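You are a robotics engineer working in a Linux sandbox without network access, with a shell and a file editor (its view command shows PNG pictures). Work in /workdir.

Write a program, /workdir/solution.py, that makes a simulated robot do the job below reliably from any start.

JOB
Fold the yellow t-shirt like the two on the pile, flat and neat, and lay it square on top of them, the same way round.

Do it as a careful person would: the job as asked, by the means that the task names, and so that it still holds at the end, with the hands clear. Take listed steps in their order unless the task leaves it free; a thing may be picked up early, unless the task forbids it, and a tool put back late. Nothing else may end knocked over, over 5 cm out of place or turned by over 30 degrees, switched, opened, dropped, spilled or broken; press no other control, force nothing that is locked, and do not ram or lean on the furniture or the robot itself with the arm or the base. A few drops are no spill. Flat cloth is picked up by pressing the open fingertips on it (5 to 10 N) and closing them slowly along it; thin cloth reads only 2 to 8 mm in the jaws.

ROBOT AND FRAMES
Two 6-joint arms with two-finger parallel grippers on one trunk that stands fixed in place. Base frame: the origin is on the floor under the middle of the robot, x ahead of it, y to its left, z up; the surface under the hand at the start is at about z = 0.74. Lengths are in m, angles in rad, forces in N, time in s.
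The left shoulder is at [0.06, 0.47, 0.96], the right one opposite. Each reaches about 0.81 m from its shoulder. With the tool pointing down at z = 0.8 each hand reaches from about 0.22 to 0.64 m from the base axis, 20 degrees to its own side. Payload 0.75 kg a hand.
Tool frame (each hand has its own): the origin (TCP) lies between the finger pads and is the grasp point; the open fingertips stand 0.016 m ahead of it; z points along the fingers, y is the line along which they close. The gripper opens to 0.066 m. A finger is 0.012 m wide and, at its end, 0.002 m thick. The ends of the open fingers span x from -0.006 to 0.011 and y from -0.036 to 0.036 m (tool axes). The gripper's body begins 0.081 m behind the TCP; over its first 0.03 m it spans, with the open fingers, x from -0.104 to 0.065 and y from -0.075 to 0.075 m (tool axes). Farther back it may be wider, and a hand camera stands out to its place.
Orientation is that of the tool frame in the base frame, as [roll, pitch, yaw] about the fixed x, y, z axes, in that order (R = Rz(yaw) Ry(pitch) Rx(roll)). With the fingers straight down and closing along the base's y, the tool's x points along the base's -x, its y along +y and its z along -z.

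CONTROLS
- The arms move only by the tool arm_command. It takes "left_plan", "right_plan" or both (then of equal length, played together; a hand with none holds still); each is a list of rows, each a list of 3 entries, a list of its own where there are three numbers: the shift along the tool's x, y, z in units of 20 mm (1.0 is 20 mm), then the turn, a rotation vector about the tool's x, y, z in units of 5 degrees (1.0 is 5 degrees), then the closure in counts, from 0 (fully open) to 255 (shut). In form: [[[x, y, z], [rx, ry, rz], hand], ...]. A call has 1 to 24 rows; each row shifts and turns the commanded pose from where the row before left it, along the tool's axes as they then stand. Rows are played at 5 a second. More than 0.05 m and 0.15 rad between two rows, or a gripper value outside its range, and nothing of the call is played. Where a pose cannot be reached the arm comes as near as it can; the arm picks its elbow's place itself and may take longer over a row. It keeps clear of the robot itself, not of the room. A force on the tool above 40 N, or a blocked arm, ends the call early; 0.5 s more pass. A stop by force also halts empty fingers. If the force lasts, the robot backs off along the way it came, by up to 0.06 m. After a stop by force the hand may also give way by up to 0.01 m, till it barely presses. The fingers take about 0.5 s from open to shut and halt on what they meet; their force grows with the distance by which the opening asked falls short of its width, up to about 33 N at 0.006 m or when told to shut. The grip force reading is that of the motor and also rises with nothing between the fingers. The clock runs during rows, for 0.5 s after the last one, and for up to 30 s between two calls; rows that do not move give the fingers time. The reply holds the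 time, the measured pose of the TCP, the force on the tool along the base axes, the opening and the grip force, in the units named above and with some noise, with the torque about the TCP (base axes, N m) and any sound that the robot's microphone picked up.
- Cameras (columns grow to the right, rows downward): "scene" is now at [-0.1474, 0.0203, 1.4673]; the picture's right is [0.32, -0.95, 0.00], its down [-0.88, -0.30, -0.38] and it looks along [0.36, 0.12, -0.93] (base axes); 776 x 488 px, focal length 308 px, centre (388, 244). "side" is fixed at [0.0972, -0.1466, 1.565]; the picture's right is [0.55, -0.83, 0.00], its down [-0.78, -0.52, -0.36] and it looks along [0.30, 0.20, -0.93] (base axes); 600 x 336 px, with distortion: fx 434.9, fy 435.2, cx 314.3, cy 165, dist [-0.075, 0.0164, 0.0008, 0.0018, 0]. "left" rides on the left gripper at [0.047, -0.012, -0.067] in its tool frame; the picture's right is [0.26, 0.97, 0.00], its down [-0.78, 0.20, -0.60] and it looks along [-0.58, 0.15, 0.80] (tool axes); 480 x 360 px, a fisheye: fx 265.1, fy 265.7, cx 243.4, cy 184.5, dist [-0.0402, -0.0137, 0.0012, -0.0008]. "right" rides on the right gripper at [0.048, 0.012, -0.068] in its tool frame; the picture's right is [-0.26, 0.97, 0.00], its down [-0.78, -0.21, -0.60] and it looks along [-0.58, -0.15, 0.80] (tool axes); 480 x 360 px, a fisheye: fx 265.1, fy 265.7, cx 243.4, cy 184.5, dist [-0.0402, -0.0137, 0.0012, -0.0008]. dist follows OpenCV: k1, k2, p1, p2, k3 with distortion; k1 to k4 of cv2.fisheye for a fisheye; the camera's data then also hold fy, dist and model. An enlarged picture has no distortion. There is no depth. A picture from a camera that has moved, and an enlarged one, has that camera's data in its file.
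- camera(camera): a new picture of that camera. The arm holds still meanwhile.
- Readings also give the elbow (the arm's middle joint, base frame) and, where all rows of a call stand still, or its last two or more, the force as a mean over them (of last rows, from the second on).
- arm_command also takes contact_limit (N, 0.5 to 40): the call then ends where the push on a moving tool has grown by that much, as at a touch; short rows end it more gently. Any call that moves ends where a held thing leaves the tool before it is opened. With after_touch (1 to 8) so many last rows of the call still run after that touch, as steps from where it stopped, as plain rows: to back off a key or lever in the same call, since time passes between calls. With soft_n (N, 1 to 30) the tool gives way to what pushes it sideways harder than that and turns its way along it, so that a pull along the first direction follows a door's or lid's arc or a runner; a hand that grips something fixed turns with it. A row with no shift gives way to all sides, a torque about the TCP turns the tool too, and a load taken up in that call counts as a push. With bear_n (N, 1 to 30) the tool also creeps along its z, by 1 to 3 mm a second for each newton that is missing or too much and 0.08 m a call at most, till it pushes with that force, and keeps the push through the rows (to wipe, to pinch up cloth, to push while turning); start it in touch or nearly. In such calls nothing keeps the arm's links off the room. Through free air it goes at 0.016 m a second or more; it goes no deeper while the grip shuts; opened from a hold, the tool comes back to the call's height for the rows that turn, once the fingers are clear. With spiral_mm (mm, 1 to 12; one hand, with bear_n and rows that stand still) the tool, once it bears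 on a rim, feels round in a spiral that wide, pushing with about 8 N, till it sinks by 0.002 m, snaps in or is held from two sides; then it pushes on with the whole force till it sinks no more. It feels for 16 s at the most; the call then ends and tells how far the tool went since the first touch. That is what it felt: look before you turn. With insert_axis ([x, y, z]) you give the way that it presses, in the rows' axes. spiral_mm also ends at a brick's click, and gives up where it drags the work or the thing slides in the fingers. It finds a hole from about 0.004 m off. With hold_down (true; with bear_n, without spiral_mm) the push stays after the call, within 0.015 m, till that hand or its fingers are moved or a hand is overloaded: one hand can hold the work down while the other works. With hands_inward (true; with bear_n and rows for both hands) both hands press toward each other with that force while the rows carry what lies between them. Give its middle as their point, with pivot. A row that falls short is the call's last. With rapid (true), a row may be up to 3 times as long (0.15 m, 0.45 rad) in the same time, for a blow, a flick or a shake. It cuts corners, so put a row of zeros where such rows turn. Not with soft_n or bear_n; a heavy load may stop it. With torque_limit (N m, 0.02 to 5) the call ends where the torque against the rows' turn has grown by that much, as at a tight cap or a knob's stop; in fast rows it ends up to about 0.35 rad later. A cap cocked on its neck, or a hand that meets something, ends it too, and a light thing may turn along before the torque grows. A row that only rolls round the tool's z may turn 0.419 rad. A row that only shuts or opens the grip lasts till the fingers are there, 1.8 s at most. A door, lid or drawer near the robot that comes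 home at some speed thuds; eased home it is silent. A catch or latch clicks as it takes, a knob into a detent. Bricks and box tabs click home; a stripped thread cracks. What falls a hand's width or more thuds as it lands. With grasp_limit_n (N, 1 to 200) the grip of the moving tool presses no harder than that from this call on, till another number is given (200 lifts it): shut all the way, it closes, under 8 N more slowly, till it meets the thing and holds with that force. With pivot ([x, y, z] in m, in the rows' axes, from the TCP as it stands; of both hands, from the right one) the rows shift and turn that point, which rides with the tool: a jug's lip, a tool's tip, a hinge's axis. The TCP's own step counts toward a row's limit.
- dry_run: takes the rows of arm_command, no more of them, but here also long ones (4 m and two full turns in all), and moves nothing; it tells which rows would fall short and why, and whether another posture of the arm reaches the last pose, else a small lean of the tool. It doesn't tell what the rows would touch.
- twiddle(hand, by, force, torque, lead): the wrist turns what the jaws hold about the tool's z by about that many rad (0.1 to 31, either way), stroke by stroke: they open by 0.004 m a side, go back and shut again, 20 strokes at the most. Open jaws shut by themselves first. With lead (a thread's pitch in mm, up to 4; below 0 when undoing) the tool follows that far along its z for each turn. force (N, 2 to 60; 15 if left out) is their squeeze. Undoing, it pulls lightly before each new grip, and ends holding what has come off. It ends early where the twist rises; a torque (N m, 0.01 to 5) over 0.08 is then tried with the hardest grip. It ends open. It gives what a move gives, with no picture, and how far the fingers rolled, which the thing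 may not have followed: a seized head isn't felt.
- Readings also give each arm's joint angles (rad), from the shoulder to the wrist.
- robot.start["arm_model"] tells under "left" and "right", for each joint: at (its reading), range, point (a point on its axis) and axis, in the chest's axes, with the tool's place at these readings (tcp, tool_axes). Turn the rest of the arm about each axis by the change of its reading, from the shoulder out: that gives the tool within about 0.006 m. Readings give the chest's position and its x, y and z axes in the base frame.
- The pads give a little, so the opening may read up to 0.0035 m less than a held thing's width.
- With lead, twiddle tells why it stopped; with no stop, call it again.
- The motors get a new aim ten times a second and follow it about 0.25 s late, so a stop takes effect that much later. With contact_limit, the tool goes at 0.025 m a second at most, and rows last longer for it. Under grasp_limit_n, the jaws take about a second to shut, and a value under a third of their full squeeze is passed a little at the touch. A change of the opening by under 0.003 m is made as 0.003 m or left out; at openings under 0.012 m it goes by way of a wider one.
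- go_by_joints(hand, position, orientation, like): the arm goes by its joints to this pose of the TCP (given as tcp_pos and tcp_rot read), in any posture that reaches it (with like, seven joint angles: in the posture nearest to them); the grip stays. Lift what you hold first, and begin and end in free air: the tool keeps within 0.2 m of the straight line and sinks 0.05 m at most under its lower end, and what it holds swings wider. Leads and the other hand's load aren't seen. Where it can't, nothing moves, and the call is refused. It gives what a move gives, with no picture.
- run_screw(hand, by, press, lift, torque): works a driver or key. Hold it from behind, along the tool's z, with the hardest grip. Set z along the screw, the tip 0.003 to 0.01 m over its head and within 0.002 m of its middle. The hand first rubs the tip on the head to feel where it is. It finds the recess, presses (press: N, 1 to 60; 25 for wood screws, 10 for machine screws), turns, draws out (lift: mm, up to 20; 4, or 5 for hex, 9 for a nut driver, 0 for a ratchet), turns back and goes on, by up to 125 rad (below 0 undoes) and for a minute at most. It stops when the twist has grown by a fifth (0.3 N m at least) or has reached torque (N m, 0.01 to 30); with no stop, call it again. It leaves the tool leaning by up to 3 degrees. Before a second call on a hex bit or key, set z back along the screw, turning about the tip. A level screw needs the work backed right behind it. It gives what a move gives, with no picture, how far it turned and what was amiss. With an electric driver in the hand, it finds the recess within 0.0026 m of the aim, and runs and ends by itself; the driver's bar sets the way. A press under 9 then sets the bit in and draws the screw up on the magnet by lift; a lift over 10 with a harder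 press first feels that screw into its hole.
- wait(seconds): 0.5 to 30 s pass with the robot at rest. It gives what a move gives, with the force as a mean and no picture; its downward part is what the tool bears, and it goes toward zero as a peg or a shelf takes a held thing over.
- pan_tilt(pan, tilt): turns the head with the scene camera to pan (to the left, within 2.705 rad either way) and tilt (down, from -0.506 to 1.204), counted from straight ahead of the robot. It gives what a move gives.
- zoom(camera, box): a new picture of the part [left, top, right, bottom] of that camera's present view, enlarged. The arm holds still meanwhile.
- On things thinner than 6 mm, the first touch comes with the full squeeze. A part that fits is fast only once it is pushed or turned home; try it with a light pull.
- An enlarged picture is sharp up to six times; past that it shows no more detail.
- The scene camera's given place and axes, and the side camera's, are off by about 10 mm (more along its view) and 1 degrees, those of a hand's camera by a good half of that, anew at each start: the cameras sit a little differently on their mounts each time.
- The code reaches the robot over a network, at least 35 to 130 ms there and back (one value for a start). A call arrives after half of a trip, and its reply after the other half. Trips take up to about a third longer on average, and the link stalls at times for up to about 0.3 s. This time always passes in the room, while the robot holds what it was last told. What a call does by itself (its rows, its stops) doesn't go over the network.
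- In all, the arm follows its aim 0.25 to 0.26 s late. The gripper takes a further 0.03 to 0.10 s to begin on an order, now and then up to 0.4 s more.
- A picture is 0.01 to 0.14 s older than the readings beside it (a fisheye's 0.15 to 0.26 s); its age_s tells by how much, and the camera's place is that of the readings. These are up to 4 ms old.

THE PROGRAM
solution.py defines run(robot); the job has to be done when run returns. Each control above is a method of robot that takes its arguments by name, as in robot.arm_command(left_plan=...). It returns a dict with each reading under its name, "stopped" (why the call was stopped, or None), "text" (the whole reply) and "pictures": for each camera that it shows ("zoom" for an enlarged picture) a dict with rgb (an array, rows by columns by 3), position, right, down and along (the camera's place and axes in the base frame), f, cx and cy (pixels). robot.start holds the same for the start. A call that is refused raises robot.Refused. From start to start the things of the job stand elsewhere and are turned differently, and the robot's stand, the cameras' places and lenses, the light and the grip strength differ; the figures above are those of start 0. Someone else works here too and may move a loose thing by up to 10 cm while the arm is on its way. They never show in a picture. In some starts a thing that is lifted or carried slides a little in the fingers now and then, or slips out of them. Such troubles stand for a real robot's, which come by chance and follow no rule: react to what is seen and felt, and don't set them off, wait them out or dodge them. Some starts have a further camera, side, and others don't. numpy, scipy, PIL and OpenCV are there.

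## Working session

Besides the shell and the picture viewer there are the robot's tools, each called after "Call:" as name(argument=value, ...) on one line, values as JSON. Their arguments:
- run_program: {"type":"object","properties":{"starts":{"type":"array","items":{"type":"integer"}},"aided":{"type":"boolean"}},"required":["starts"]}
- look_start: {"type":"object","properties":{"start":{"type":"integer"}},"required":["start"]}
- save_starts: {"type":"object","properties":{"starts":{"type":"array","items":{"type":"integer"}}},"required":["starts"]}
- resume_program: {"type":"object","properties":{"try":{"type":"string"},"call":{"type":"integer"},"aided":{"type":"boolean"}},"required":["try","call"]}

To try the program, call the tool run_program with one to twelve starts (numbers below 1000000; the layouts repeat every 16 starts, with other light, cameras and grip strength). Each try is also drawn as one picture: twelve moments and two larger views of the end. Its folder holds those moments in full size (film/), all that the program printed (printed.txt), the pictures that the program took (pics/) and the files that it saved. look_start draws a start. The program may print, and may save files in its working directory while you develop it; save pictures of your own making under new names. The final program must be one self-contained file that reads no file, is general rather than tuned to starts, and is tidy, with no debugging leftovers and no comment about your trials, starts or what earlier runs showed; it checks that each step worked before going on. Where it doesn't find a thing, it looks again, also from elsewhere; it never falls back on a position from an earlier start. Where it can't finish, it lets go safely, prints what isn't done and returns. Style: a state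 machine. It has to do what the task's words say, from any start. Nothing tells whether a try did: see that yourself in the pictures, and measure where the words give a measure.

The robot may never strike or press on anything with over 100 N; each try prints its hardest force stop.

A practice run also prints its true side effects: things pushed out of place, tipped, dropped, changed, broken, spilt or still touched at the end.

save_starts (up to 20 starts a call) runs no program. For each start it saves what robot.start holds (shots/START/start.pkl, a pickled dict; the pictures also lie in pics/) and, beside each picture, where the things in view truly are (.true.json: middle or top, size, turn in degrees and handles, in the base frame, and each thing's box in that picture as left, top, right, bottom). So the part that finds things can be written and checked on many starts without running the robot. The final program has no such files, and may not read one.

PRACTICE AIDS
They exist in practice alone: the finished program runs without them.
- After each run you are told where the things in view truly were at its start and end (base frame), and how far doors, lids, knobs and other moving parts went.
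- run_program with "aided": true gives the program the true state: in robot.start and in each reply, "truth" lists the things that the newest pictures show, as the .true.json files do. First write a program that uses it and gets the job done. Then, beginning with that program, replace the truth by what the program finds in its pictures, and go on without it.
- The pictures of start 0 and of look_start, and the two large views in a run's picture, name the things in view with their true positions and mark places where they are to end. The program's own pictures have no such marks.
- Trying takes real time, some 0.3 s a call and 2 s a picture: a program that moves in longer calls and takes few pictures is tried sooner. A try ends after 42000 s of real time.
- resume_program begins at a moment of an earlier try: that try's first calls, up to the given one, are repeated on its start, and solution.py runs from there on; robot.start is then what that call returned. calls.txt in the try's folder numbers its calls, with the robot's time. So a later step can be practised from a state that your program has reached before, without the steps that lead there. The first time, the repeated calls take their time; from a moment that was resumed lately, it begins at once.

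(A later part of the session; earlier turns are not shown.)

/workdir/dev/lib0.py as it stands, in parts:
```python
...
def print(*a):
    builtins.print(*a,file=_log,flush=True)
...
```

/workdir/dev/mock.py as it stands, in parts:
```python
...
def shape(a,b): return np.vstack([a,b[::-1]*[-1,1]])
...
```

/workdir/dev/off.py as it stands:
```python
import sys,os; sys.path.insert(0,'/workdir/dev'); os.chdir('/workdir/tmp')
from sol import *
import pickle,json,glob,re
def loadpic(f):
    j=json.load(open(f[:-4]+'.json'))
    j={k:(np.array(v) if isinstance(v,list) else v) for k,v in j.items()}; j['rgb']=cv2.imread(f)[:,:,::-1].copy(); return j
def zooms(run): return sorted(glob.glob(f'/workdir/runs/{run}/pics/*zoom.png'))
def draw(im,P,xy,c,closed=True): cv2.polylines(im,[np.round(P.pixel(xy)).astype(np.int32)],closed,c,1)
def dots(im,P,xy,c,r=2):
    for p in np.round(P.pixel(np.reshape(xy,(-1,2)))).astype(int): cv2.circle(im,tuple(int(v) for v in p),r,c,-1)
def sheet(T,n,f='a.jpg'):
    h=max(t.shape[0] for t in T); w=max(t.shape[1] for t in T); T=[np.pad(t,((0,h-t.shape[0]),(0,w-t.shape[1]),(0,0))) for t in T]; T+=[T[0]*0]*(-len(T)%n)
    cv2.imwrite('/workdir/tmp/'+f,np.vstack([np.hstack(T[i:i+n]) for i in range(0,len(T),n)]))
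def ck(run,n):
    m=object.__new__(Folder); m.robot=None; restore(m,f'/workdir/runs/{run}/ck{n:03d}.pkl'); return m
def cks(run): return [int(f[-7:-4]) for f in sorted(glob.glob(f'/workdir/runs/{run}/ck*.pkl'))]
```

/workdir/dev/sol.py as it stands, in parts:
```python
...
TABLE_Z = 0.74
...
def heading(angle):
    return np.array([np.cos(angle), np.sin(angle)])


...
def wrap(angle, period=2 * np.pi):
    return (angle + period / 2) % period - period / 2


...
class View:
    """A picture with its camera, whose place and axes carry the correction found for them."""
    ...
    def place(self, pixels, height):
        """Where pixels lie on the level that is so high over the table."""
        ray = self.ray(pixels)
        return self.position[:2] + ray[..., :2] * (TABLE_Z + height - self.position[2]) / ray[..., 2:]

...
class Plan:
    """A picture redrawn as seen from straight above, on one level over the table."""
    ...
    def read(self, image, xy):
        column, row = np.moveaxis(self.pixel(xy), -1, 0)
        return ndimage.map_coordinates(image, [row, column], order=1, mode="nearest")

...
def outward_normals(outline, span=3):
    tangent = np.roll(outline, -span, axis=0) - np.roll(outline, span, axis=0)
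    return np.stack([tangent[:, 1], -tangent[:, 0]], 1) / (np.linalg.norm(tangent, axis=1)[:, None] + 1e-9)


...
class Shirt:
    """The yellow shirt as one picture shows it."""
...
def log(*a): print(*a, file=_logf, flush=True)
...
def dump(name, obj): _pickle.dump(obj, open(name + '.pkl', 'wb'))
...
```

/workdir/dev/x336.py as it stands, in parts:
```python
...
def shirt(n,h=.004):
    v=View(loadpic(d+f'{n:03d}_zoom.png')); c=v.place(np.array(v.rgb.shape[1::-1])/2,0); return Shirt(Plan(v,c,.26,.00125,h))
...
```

View /workdir/tmp/a.jpg

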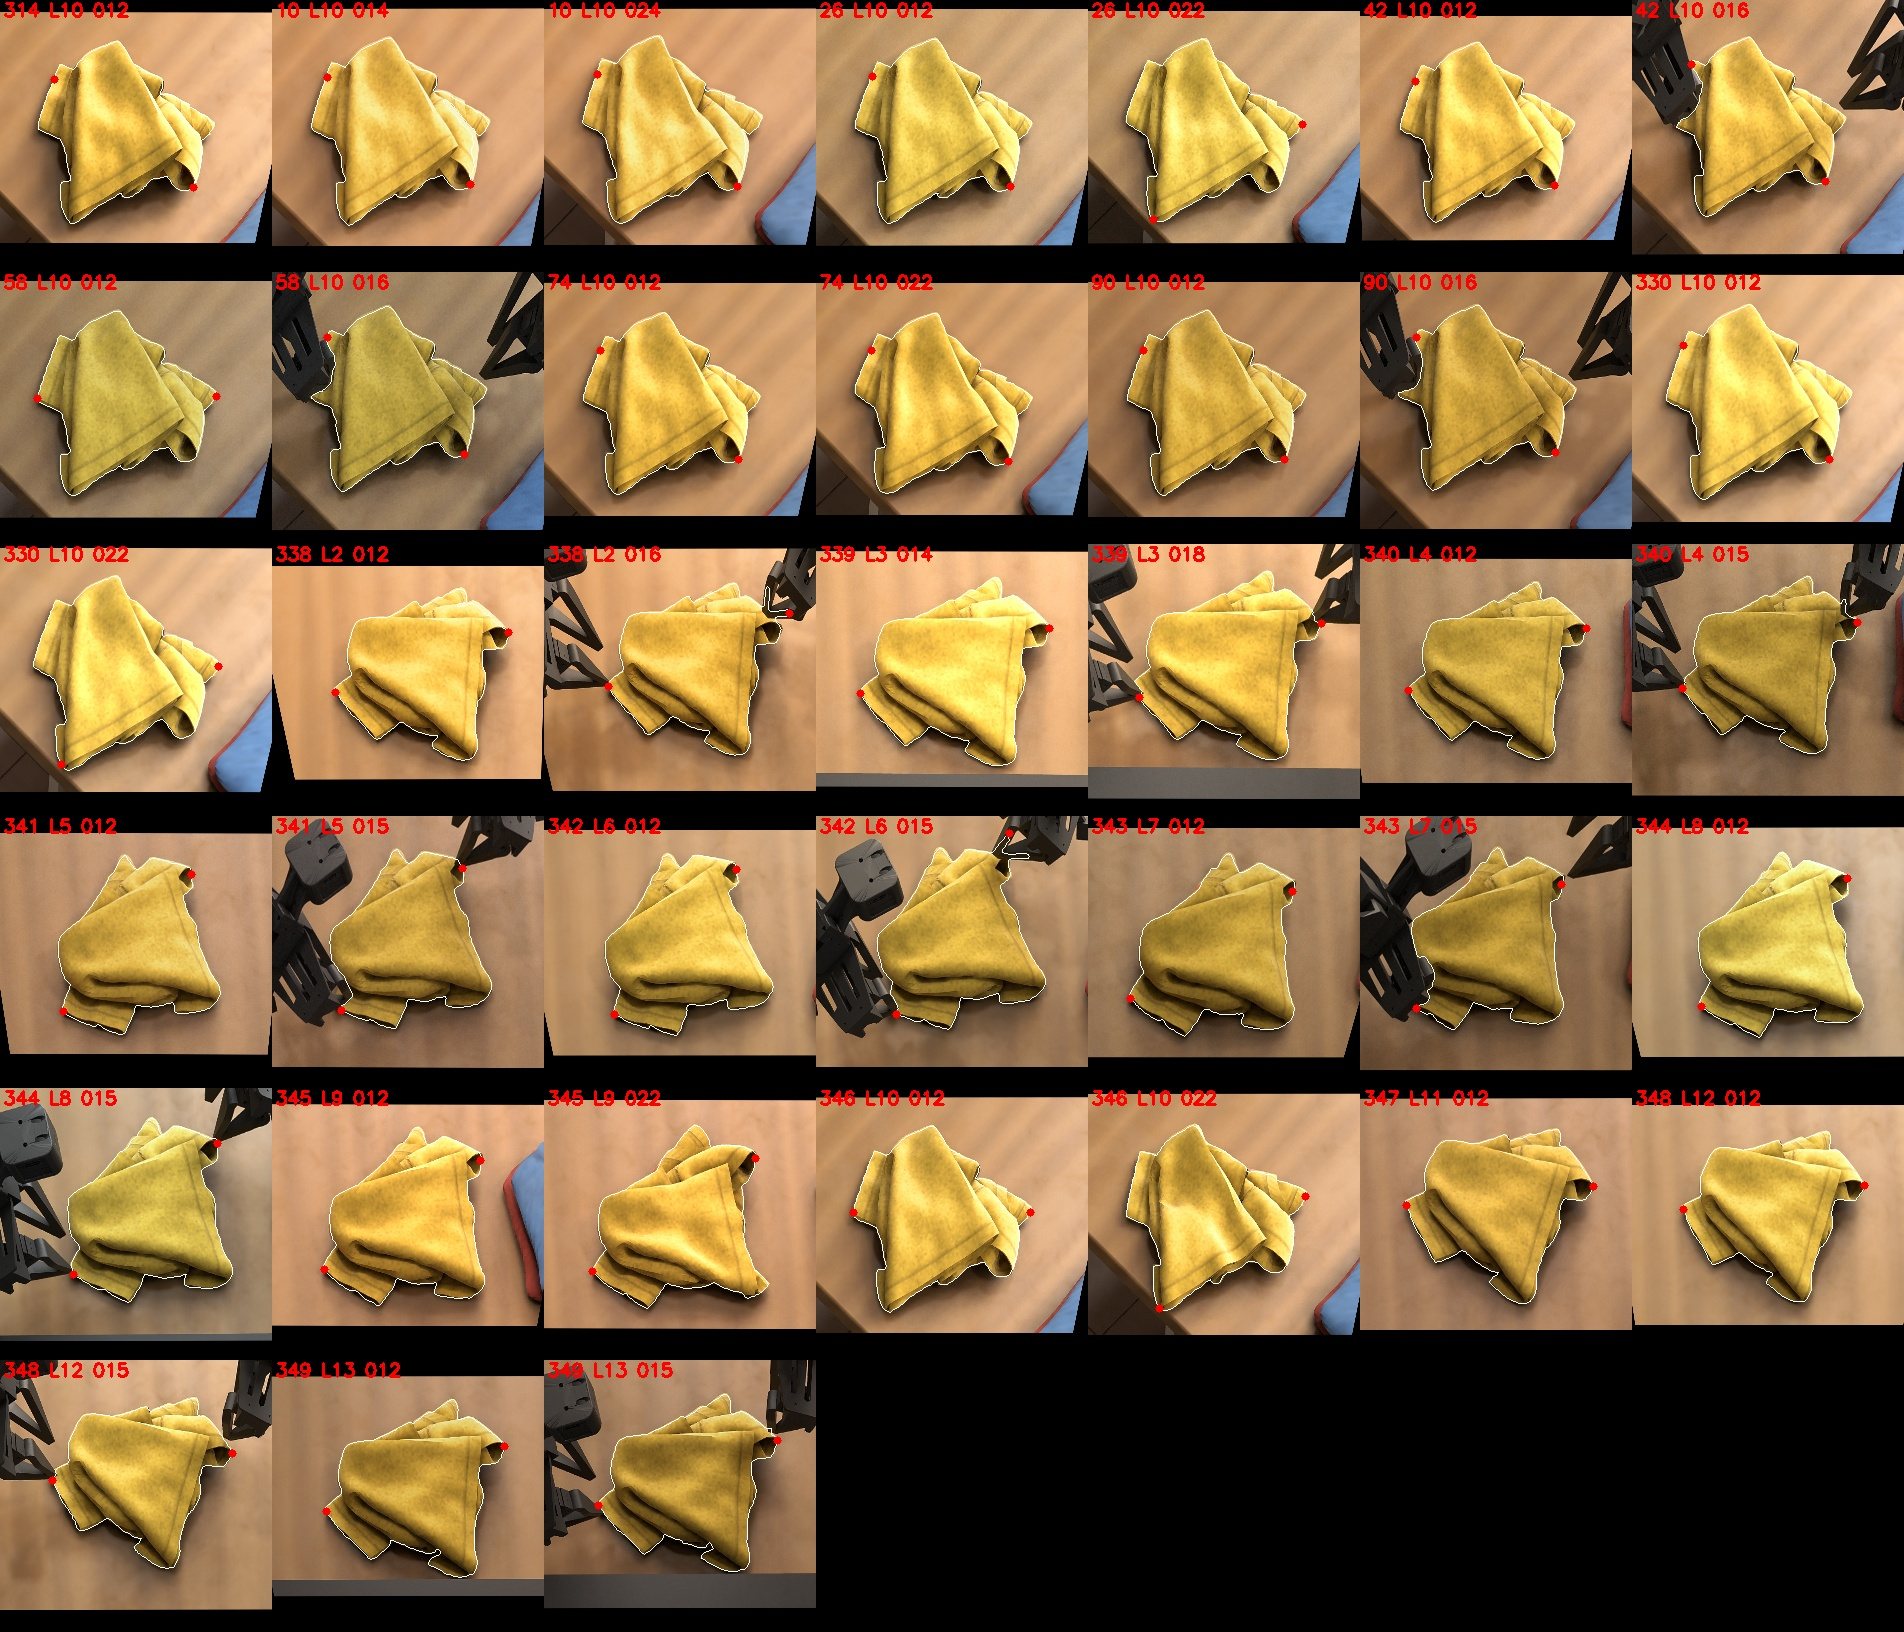

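```bash
cd /workdir; cat dev/src/z_debug.py | sed -n 1,200p | grep -n "def log_packet" -A25; grep -h "result size" -H runs/07[4-9]_*/printed.txt runs/08*/printed.txt | sed 's/runs\///; s/\/printed.txt://' | cut -c1-170
```

```text
82:def log_packet(m):
83-    f = m.pile.frame; S = m.shirt
84-    log("   packet edges L", (1000 * S.side_edge(f, -1, -0.07, 0.07)[::2]).round(), "R", (1000 * S.side_edge(f, 1, -0.07, 0.07)[::2]).round(), "ends", [[round(1000 * S.end_edge(f, e, u)) for u in (-.06, 0, .06)] for e in (-1, 1)], "print", (1000 * f.local(S.print_centre)).round())
85-def variant():
86-    k = int(open('/workdir/tmp/cnt').read()); open('/workdir/tmp/cnt', 'w').write(str(k + 1)); log('VARIANT', k); return k
87-
88-def hand_views(m, grips):
89-    if 'HAND_VIEWS' not in globals(): return
90-    out = {h: (m.robot.camera(camera=h)['pictures'][h], tuple(m.arms.measured(h)), m.arms.offset[h]) for h in grips}
91-    dump(f'hv{m.robot.n:03d}', dict(views=out, outline=m.shirt.outline, state=m.state_name))
```

```bash
cd /workdir; python3 - <<'EOF'
import cv2,numpy as np
ims=[cv2.imread(f'runs/093_start349/{f}') for f in ('film/08_80s.png','film/09_93s.png','film/10_99s.png','film/11_107s.png','pics/076_zoom.png','last.jpg')]
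print([i.shape for i in ims])
ims=[cv2.resize(i,(776,488)) for i in ims]
cv2.imwrite('tmp/a.jpg',np.vstack([np.hstack(ims[i:i+2]) for i in (0,2,4)]))
EOF
cat dev/hangs.py | head -60
```

```text
[(400, 640, 3), (400, 640, 3), (400, 640, 3), (400, 640, 3), (488, 776, 3), (488, 776, 3)]
from off import *
T=[]
for d in sorted(glob.glob(f'/workdir/runs/{sys.argv[1]}_*')):
    for tag in sys.argv[2:]:
        f=sorted(glob.glob(d+f'/v*_{tag}.jpg'))
        if not f: continue
        im=cv2.imread(f[-1]); k=450/im.shape[1]; im=cv2.resize(im,None,fx=k,fy=k,interpolation=cv2.INTER_AREA)[:300]
        o=np.zeros((300,450,3),np.uint8); o[:im.shape[0]]=im; cv2.putText(o,d[-3:],(3,16),0,.6,(255,255,0),2); T.append(o)
sheet(T,4)
```

View /workdir/tmp/a.jpg

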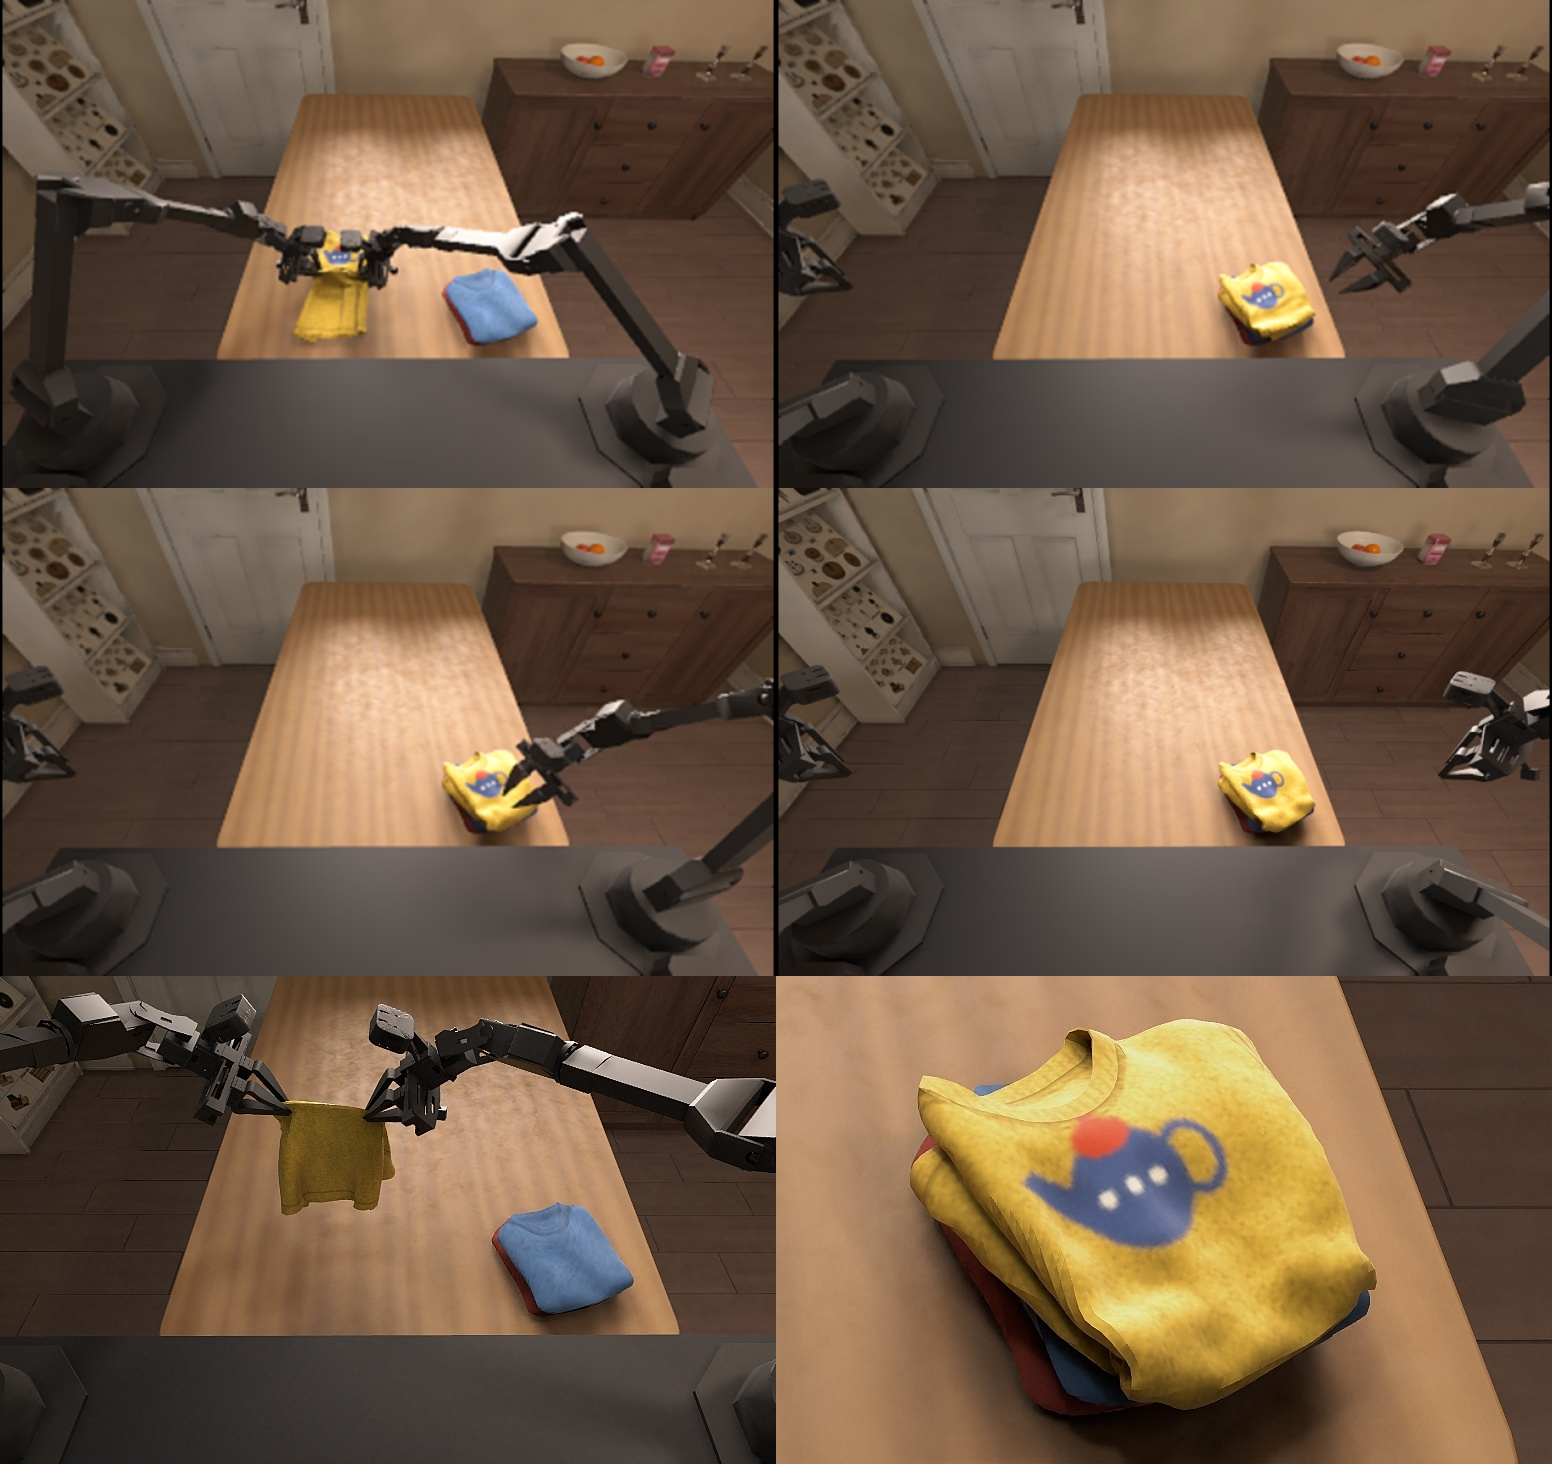

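```bash
cd /workdir; ls runs/084_start302 | head -30 | tr '\n' ' '; echo; grep -l "result size" runs/0[6-9]*/* 2>/dev/null | wc -l; f=$(grep -l "result size" runs/084_start302/* | head -1); echo $f; grep -v "depth\|roll\|option" $f | cut -c1-220 | tail -40
```

```text
calls.txt ck000.pkl ck008.pkl ck012.pkl ck017.pkl ck021.pkl ck028.pkl ck036.pkl ck038.pkl ck042.pkl ck048.pkl ck056.pkl ck058.pkl ck062.pkl ck068.pkl ck078.pkl ck085.pkl ck088.pkl film film.png log.txt mont0.jpg over.pkl pics printed.txt solution.py unpatted.pkl v00_assess.jpg v01_assess.jpg v02_hang.jpg 
235
runs/084_start302/log.txt
STATE tuck_sides call=56 t=68.5 real=736
  . t=73.6 real=856 n=22 l:[0.614 0.04  0.762] lag[-5 -5  2] F[ 2 -4  3] o=3.2 r:[0.276 0.049 0.75 ] lag[ 11  -8 -10] F[10 19 -4] o=4.2
  . t=75.5 real=900 n=7 l:[0.632 0.029 0.821] lag[  0   5 -19] F[ 17 -15  -5] o=22.4 r:[0.251 0.029 0.824] lag[  0  -7 -16] F[ 0  2 -6] o=22.4
STATE check_strip call=58 t=75.5 real=900
  . t=79.7 real=903 n=18 l:[0.237 0.499 1.004] lag[-3 -1 -6] F[ 0  1 -5] o=32.2 r:[ 0.236 -0.498  1.008] lag[-4  2 -2] F[-4  1 -4] o=32.2
   pile ends [30.652 31.441 34.053 33.264] [0.876 0.873 1.39  0.86 ]
   pile ends [27.458 31.89  37.022 32.59 ] [0.831 0.804 1.605 0.76 ]
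   strip [0.158 0.375] [0.645 0.1  ] [-1.     0.009] ends 0.015 0.386
   edge [77. 77. 77. 77. 77. 77. 76. 76. 78. 80.]
   edge [76. 75. 74. 74. 75. 77. 79. 79. 79. 80.]
   strip collar 0.009976132096405927 [0.013 0.002] print [0.001 0.104]
   bumps 0.003 off middle 0.007
   taper 0.010
STATE take_strip call=62 t=79.7 real=906
   pinch left meet [0.456 0.154] place [0.45  0.154] cost 0.45 fingers [-0.005 -0.565 -0.825] y [ 1.    -0.009  0.   ] right meet [0.455 0.047] place [0.449 0.048] cost 0.37 fingers [ 0.005  0.565 -0.825] y [-1.     0.00
  . t=83.7 real=909 n=16 l:[0.45  0.157 0.788] lag[0 2 3] F[-6  4  4] o=58.2 r:[0.449 0.044 0.788] lag[ 1 -4  3] F[-11 -11   4] o=58.2
  . t=84.9 real=925 n=3 l:[0.45  0.154 0.75 ] lag[0 2 3] F[-7  4  5] o=58.2 r:[0.45  0.047 0.751] lag[ 2 -4  4] F[-11 -10   5] o=58.2
  . t=85.7 real=947 n=1 l:[0.451 0.153 0.748] lag[1 1 6] F[-7  5  8] o=58.2 r:[0.452 0.048 0.75 ] lag[ 3 -2  8] F[-8 -8  7] o=58.2
  . t=86.4 real=968 n=1 l:[0.452 0.152 0.747] lag[2 0 9] F[-7  5 11] o=58.2 r:[0.452 0.05  0.749] lag[ 4 -1 11] F[-10 -10   9] o=58.2
  . t=88.8 real=1048 n=9 l:[0.455 0.153 0.763] lag[-1  1 -7] F[ 8 -6 -7] o=6.0 r:[0.452 0.047 0.756] lag[ -2  -3 -14] F[12 12 -8] o=5.6
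STATE lay_on_pile call=68 t=88.8 real=1048
  . t=90.5 real=1104 n=6 l:[0.452 0.158 0.999] lag[ -4  -2 -11] F[ 1 -3 -6] o=6.0 r:[0.45  0.044 0.994] lag[ -5   2 -16] F[ 2  3 -5] o=5.0
   pile ends [30.399 31.418 34.495 33.476] [0.895 0.881 1.396 0.829]
   pile ends [28.217 32.708 37.144 32.653] [0.825 0.844 1.614 0.717]
   pile again [-0.  0.]
  . t=93.9 real=1212 n=12 l:[ 0.545 -0.165  0.968] lag[-7 -4  0] F[-14  16   0] o=6.0 r:[ 0.567 -0.275  0.977] lag[-3  4  9] F[1 1 3] o=5.0
  . t=97.0 real=1307 n=12 l:[ 0.383 -0.182  0.8  ] lag[  6   5 -12] F[ 11 -15  -7] o=6.0 r:[ 0.394 -0.3    0.806] lag[0 4 2] F[ 7  1 -3] o=5.0
  . t=98.8 real=1327 n=6 l:[ 0.371 -0.138  0.872] lag[  1   5 -20] F[ 0 -1 -6] o=29.8 r:[ 0.397 -0.348  0.879] lag[-4  1 -4] F[ 1  1 -6] o=30.0
STATE flatten call=78 t=98.8 real=1327
  . t=102.6 real=1329 n=16 l:[0.237 0.5   1.004] lag[-3  0 -6] F[-2 -2 -6] o=32.8 r:[ 0.238 -0.5    1.005] lag[-2  0 -5] F[ 1  0 -5] o=33.2
  . t=103.7 real=1331 n=2 l:[0.236 0.501 1.005] lag[-4  1 -5] F[-1 -3 -4] o=32.8
  . t=105.9 real=1332 n=8 r:[ 0.387 -0.309  0.903] lag[-3 -3  3] F[-7 -1  1] o=33.2
  . t=111.2 real=1355 n=24 r:[ 0.378 -0.222  0.848] lag[ 1  0 -2] F[ 9  2 -7] o=31.2
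  . t=115.2 real=1375 n=17 r:[ 0.382 -0.271  0.846] lag[-3  0 -4] F[ 2  1 -7] o=31.2
STATE check_pile call=85 t=115.2 real=1375
  . t=117.5 real=1376 n=9 l:[0.237 0.501 1.006] lag[-3  1 -4] F[-1 -1 -2] o=32.8 r:[ 0.237 -0.501  1.005] lag[-3 -1 -5] F[ 2  0 -4] o=31.2
   result size [0.012 0.002] low [-0.016 -0.01 ] high [-0.004 -0.008] turn -1.0 out 0.007
   packet edges L [102. 101.  98.  95.  91.  89.  90.  87.] R [86. 83. 84. 81. 77. 76. 75. 74.] ends [[-105, -95, -104], [80, 85, 78]] print [ -5. -20.]
STATE finish call=88 t=117.5 real=1377
  . t=118.6 real=1378 n=2 l:[0.237 0.501 1.006] lag[-3  1 -4] F[-2 -1 -2] o=32.8 r:[ 0.237 -0.502  1.006] lag[-3 -2 -4] F[ 2  0 -5] o=31.2grep: runs/084_start302/film: Is a directory
grep: runs/084_start302/pics: Is a directory
```

```bash
cd /workdir/dev; cat > tab.py <<'EOF'
import glob,re,numpy as np,pickle
num=lambda s:[float(x) for x in re.findall(r'-?\d+\.?\d*(?:e-?\d+)?',s)]
R=[]
for f in sorted(glob.glob('/workdir/runs/*/log.txt')):
    run=f.split('/')[-2]
    if int(run[:3])<66 or int(run[:3])==76: continue
    L=open(f).read().split('\n')
    idx=[i for i,l in enumerate(L) if 'result size' in l]
    if not idx or int(run.split('start')[1])%16==10: continue
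    i=idx[0]; pre=L[:i]
    last=lambda key:[l for l in pre if l.strip().startswith(key)]
    if not last('strip collar') : continue
    w=num(last('strip [')[-1])[0]; c=num(last('strip collar')[-1]); e=[num(x) for x in last('edge [')[-2:]]
    r=num(L[i]); p=num(L[i+1].split('print')[1]) if 'print' in L[i+1] else [0,0]
    tucks=sum('STATE tuck_sides' in l for l in pre)
    retry=sum('RETRY' in l for l in pre[[k for k,l in enumerate(pre) if 'STATE take_strip' in l][-1]:])
    R.append((run,tucks,retry,1000*w,1000*c[1],1000*c[3],e[0][0]+e[1][0],e[0][-1]+e[1][-1],*[1000*x for x in r[:6]],r[6],1000*r[7],p[0]))
print('run tucks retry width collar_u print_u wtop whem | size_u size_v low_u low_v high_u high_v turn out print_u')
for r in R:
    bad=max(abs(x) for x in r[8:14])
    if bad>19 or r[15]>12 or abs(r[16])>20: print(r[0],*[f'{x:4.0f}' for x in r[1:8]],'|',*[f'{x:4.0f}' for x in r[8:]], '*' if bad>25 or r[15]>15 else '')
A=np.array([r[1:] for r in R]); print(len(A)); print('mean',A.mean(0).round(1)); print('sd  ',A.std(0).round(1))
cen=(A[:,9]+A[:,11])/2; print('centre u',cen.mean(),cen.std(),'centre v',((A[:,10]+A[:,12])/2).mean(),((A[:,10]+A[:,12])/2).std())
for k,n in zip(range(2,7),'width collar print wtop whem'.split()): print(n,'corr size_u %.2f  centre %.2f print %.2f out %.2f'%(np.corrcoef(A[:,k],A[:,7])[0,1],np.corrcoef(A[:,k],cen)[0,1],np.corrcoef(A[:,k],A[:,15])[0,1],np.corrcoef(A[:,k],A[:,14])[0,1]))
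print('abs collar corr size_u',np.corrcoef(abs(A[:,3]),A[:,7])[0,1], 'abs print',np.corrcoef(abs(A[:,4]+6),A[:,7])[0,1])
pickle.dump(R,open('tab.pkl','wb'))
EOF
python3 tab.py
```

```text
run tucks retry width collar_u print_u wtop whem | size_u size_v low_u low_v high_u high_v turn out print_u
069_start178    1    0  166   13   -1  164  164 |   15    9  -21    2   -6   11   -2    8  -17 
069_start180    1    0  170   20   14  166  161 |   17   19  -21    1   -5   20    2    7   11 
069_start182    1    0  173   24   11  155  175 |   27   15  -10    4   16   19    9    8    7 *
069_start185    1    0  172   18   12  158  166 |   19   15  -20    1   -0   16    3    9   19 
069_start187    1    0  170   18    0  165  164 |   20   14   -7    3   13   16   -4    7    1 
074_start194    1    1  163    8    2  164  157 |    6    9   -9   12   -3   21   -2    6    6 
074_start198    1    0  154   -7    1  145  156 |   -4   16   10    8    5   24   -4    6    4 
074_start199    1    3  174    1  -16  166  152 |   28   12  -10   -2   18   10    2    9   -7 *
080_start272    1    0  168    2   -4  159  161 |   21    8  -17   -4    4    3   -2    9    2 
081_start273    1    0  163  -27  -24  162  160 |   -1    3  -13    7  -14   10    2   13  -16 
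081_start275    1    1  142  -12  -12  131  142 |   -5   10  -15   -2  -20    8    1    6  -20 
081_start279    1    1  179  -14  -21  175  156 |   30    6  -14   -2   16    4    2    8  -12 *
082_start293    3    3  170  -15  -26  167  148 |   30   29  -12  -20   18    9   -0    9  -18 *
084_start306    1    1  156   -5   -6  145  157 |   32    2  -15    0   17    2    2    8  -16 *
084_start313    1    1  161   13    5  152  161 |    2    6    5   -6    7   -0   -6   11   24 
65
mean [  1.2   0.6 160.3   3.3  -4.4 154.  155.5   7.3   8.7  -6.2  -0.8   1.
   7.9  -1.2   7.2  -0.6]
sd   [ 0.5  0.8  7.7 12.9  8.5  8.6  8.4 10.4  6.   7.3  5.9  9.4  6.9  3.5
  2.2 10.5]
centre u -2.5923076923076924 6.5977223970399335 centre v 3.546153846153846 5.63759569383089
width corr size_u 0.53  centre 0.15 print 0.24 out 0.22
collar corr size_u 0.23  centre 0.06 print 0.65 out -0.23
print corr size_u 0.11  centre -0.01 print 0.67 out -0.20
wtop corr size_u 0.42  centre 0.09 print 0.16 out 0.11
whem corr size_u 0.27  centre 0.14 print 0.23 out 0.13
abs collar corr size_u -0.07292957912159446 abs print 0.13364854458948525
```

```bash
cd /workdir/dev; cat > seqv.py <<'EOF'
import glob,sys,cv2,numpy as np,re
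rows=[]
for run in sys.argv[1:]:
    d=f'/workdir/runs/{run}'; L=open(d+'/log.txt').read()
    states=re.findall(r'STATE (\w+)',L)
    nxt=[]; 
    for i,s in enumerate(states):
        if s=='assess':
            j=i+1
            while j<len(states) and states[j]=='choose_opening': j+=1
            k=j
            while k<len(states) and states[k]!='assess': k+=1
            nxt.append('>'.join(x.replace('hang_by_','')[:4] for x in states[j:k][:4]))
    T=[]
    for f,n in zip(sorted(glob.glob(d+'/v*_assess.jpg')),nxt):
        im=cv2.resize(cv2.imread(f),(190,190),interpolation=cv2.INTER_AREA); cv2.putText(im,n,(2,184),0,.45,(255,255,255),1); T.append(im)
    T=T[:10]; cv2.putText(T[0],run[9:],(3,16),0,.6,(0,0,255),2); T+=[T[0]*0]*(10-len(T)); rows.append(np.hstack(T))
cv2.imwrite('/workdir/tmp/a.jpg',np.vstack(rows))
EOF
cd ..; for f in runs/0[6-9]*/log.txt; do n=$(grep -c "STATE \(open_heap\|hang_by_ends\)" $f); [ $n -ge 4 ] && echo -n "$(basename $(dirname $f)):$n:$(ls $(dirname $f)/v*_assess.jpg 2>/dev/null | wc -l) "; done; echo; python3 dev/seqv.py 089_start10 089_start26 089_start42 089_start58 089_start74 089_start90 084_start305 084_start304
```

```text
060_start152:8:8 060_start154:8:8 060_start157:8:8 060_start160:6:7 060_start161:8:8 064_start170:4:6 069_start183:5:7 074_start190:4:5 076_start215:6:7 076_start220:4:6 082_start300:4:8 082_start301:5:6 084_start304:5:6 084_start305:10:11 089_start26:10:11 089_start42:6:6 089_start58:8:8 089_start74:10:11 089_start90:8:8 
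```

View /workdir/tmp/a.jpg

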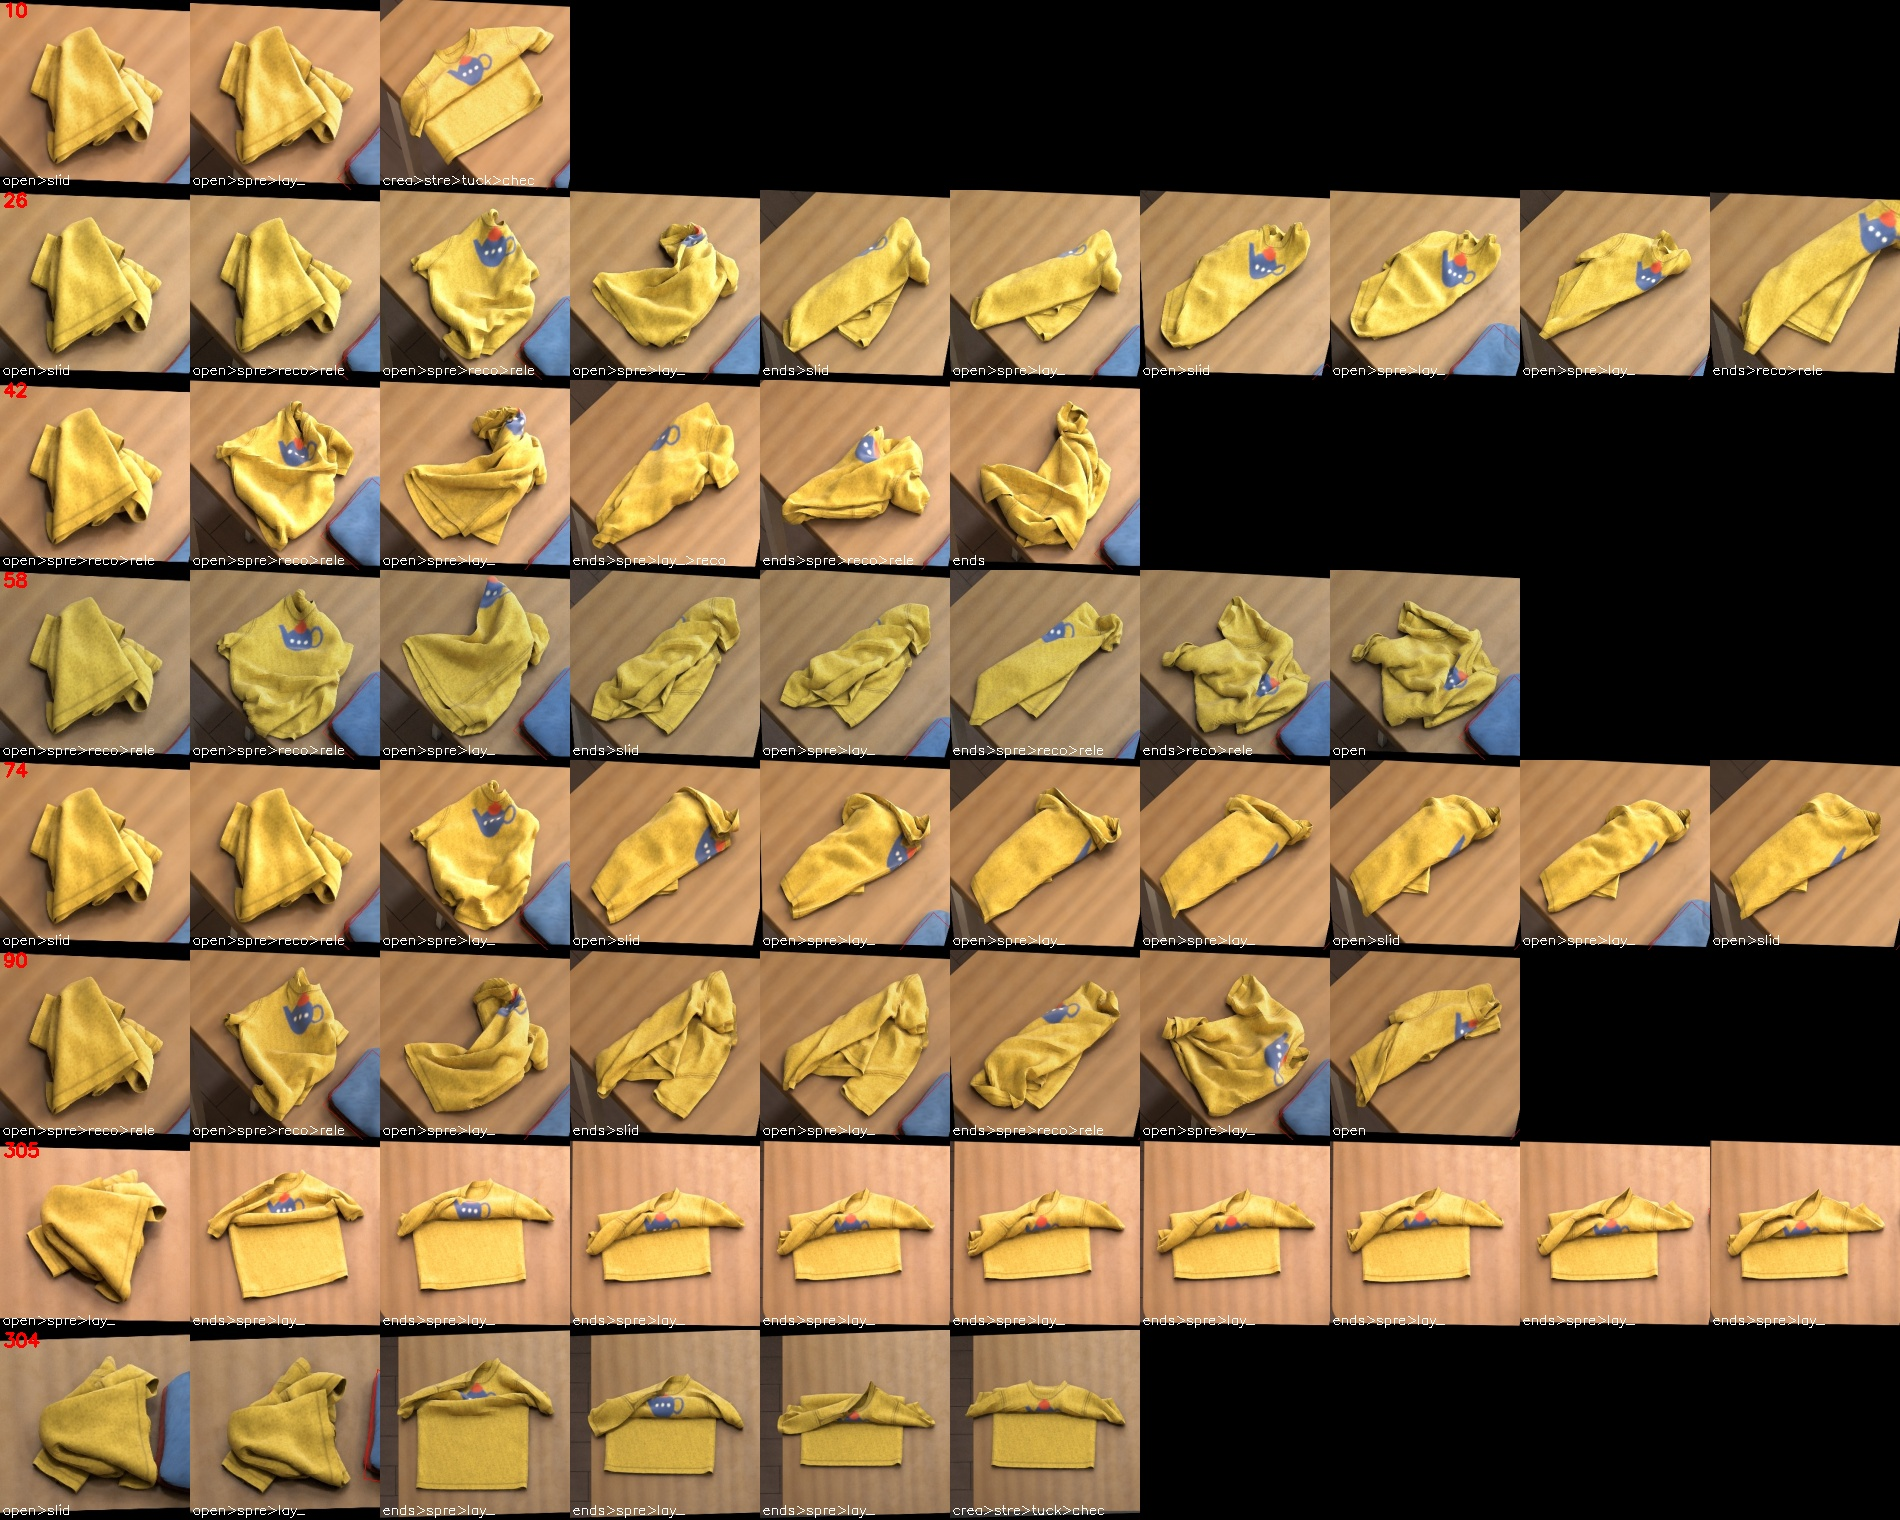

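```bash
cd /workdir/dev; cat > fe5.py <<'EOF'
from off import *
D=[]
for d in sorted(glob.glob('/workdir/runs/07[4-9]_*')+glob.glob('/workdir/runs/08[0-9]_*')):
    run=d.split('/')[-1]
    if not os.path.exists(d+'/log.txt') or run[:3] in ('085','086','087'): continue
    L=re.findall(r'STATE (\w+) call=(\d+)',open(d+'/log.txt').read()); k=0
    for s,c in L:
        if s=='spread': break
        if s=='open_heap':
            try: m=ck(run,int(c))
            except Exception as e: break
            if m.shirt is None: break
            D.append((int(run.split('start')[1])%16,run,k,m.shirt.outline,m.shirt.plan.view.position)); k+=1
for run,ns in (('088_start314',[12]),('090_start330',[12,22]),('093_start346',[12,22]),('093_start345',[12,22])):
    for k,n in enumerate(ns):
        v=View(loadpic(f'/workdir/runs/{run}/pics/{n:03d}_zoom.png')); c=v.place(np.array(v.rgb.shape[1::-1])/2,0.)
        S=Shirt(Plan(v,c,.17,.00125,.004)); D.append((int(run.split('start')[1])%16,run,k,S.outline,v.position))
pickle.dump(D,open('fe5.pkl','wb')); print(len(D))
EOF
python3 fe5.py; cat > fe6.py <<'EOF'
from off import *
D=pickle.load(open('fe5.pkl','rb'))
th=np.radians(np.arange(0,180,2)); dirs=heading(th)
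def width(o,cam,p=3,h=.028,blunt=0):
    slant=(o-cam[:2])/(cam[2]-TABLE_Z); facing=(outward_normals(o,8)*slant).sum(1)/np.linalg.norm(slant,axis=1)
    P=o-slant*(h*np.maximum(facing,0)**p)[:,None]
    if blunt: P=ndimage.uniform_filter1d(P,2*blunt+1,axis=0,mode='wrap')
    return np.ptp(P@dirs,axis=0)
print('spacing',np.linalg.norm(np.diff(D[0][3],axis=0),axis=1).mean())
ref={}
for l in range(16):
    a=[th[width(o,c).argmax()] for lay,r,k,o,c in D if lay==l and k==0]
    if a: ref[l]=np.median(a)
for kw in (dict(),dict(blunt=5),dict(blunt=10),dict(blunt=15),dict(p=5),dict(p=5,blunt=10),dict(h=.02),dict(h=.02,blunt=10)):
    M={}
    for lay,r,k,o,c in D:
        w=width(o,c,**kw); near=np.abs(wrap(th-ref[lay],np.pi))<np.radians(17)
        M.setdefault((lay,min(k,1)),[]).append(1000*(w[near].max()-w[~near].max()))
    print(kw,' '.join(f'{l}{"s" if k else ""}:{min(v):.0f}' for (l,k),v in sorted(M.items())))
    print('    L10',np.round(M[10,0]),np.round(M[10,1]))
EOF
python3 fe6.py
```

```text
110
spacing 0.002985839347400246
{} 0:10 0s:5 1:9 2:-4 3:10 4:10 5:6 6:8 7:9 8:8 9:8 9s:4 10:-0 10s:-4 11:9 12:9 13:10 14:7 14s:6 15:9
    L10 [ 3.  2.  2.  2.  3.  2.  1.  0. -0.] [ 3.  2.  2. -0. -4.]
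{'blunt': 5} 0:8 0s:4 1:7 2:-3 3:8 4:7 5:6 6:7 7:9 8:7 9:7 9s:4 10:3 10s:1 11:6 12:7 13:7 14:5 14s:5 15:7
    L10 [5. 5. 5. 4. 5. 4. 3. 3. 3.] [4. 4. 4. 3. 1.]
{'blunt': 10} 0:5 0s:1 1:4 2:-1 3:5 4:5 5:4 6:5 7:6 8:4 9:5 9s:3 10:2 10s:2 11:3 12:4 13:4 14:3 14s:4 15:3
    L10 [4. 4. 3. 3. 3. 3. 3. 3. 2.] [5. 4. 4. 4. 2.]
{'blunt': 15} 0:2 0s:2 1:1 2:0 3:2 4:2 5:1 6:2 7:2 8:2 9:2 9s:2 10:-0 10s:0 11:1 12:1 13:2 14:2 14s:1 15:0
    L10 [ 2.  0.  0.  0.  0.  0. -0.  0. -0.] [2. 0. 0. 0. 0.]
{'p': 5} 0:9 0s:6 1:9 2:-5 3:10 4:9 5:6 6:7 7:8 8:8 9:7 9s:4 10:1 10s:-5 11:9 12:9 13:10 14:6 14s:5 15:9
    L10 [5. 4. 4. 3. 4. 3. 2. 1. 1.] [ 4.  2.  3. -1. -5.]
{'p': 5, 'blunt': 10} 0:5 0s:1 1:4 2:-1 3:5 4:4 5:4 6:5 7:6 8:4 9:5 9s:3 10:3 10s:2 11:3 12:3 13:4 14:3 14s:3 15:3
    L10 [6. 5. 4. 4. 4. 4. 3. 4. 3.] [6. 5. 5. 5. 2.]
{'h': 0.02} 0:9 0s:6 1:9 2:-5 3:10 4:10 5:7 6:8 7:9 8:8 9:8 9s:4 10:-0 10s:-4 11:9 12:9 13:10 14:7 14s:6 15:10
    L10 [ 4.  3.  3.  3.  3.  2.  1. -0.  0.] [ 3.  2.  2. -1. -4.]
{'h': 0.02, 'blunt': 10} 0:4 0s:1 1:4 2:-1 3:5 4:4 5:3 6:4 7:5 8:4 9:4 9s:4 10:3 10s:2 11:3 12:3 13:4 14:3 14s:3 15:3
    L10 [5. 4. 4. 4. 4. 4. 3. 3. 3.] [6. 5. 4. 5. 2.]
```

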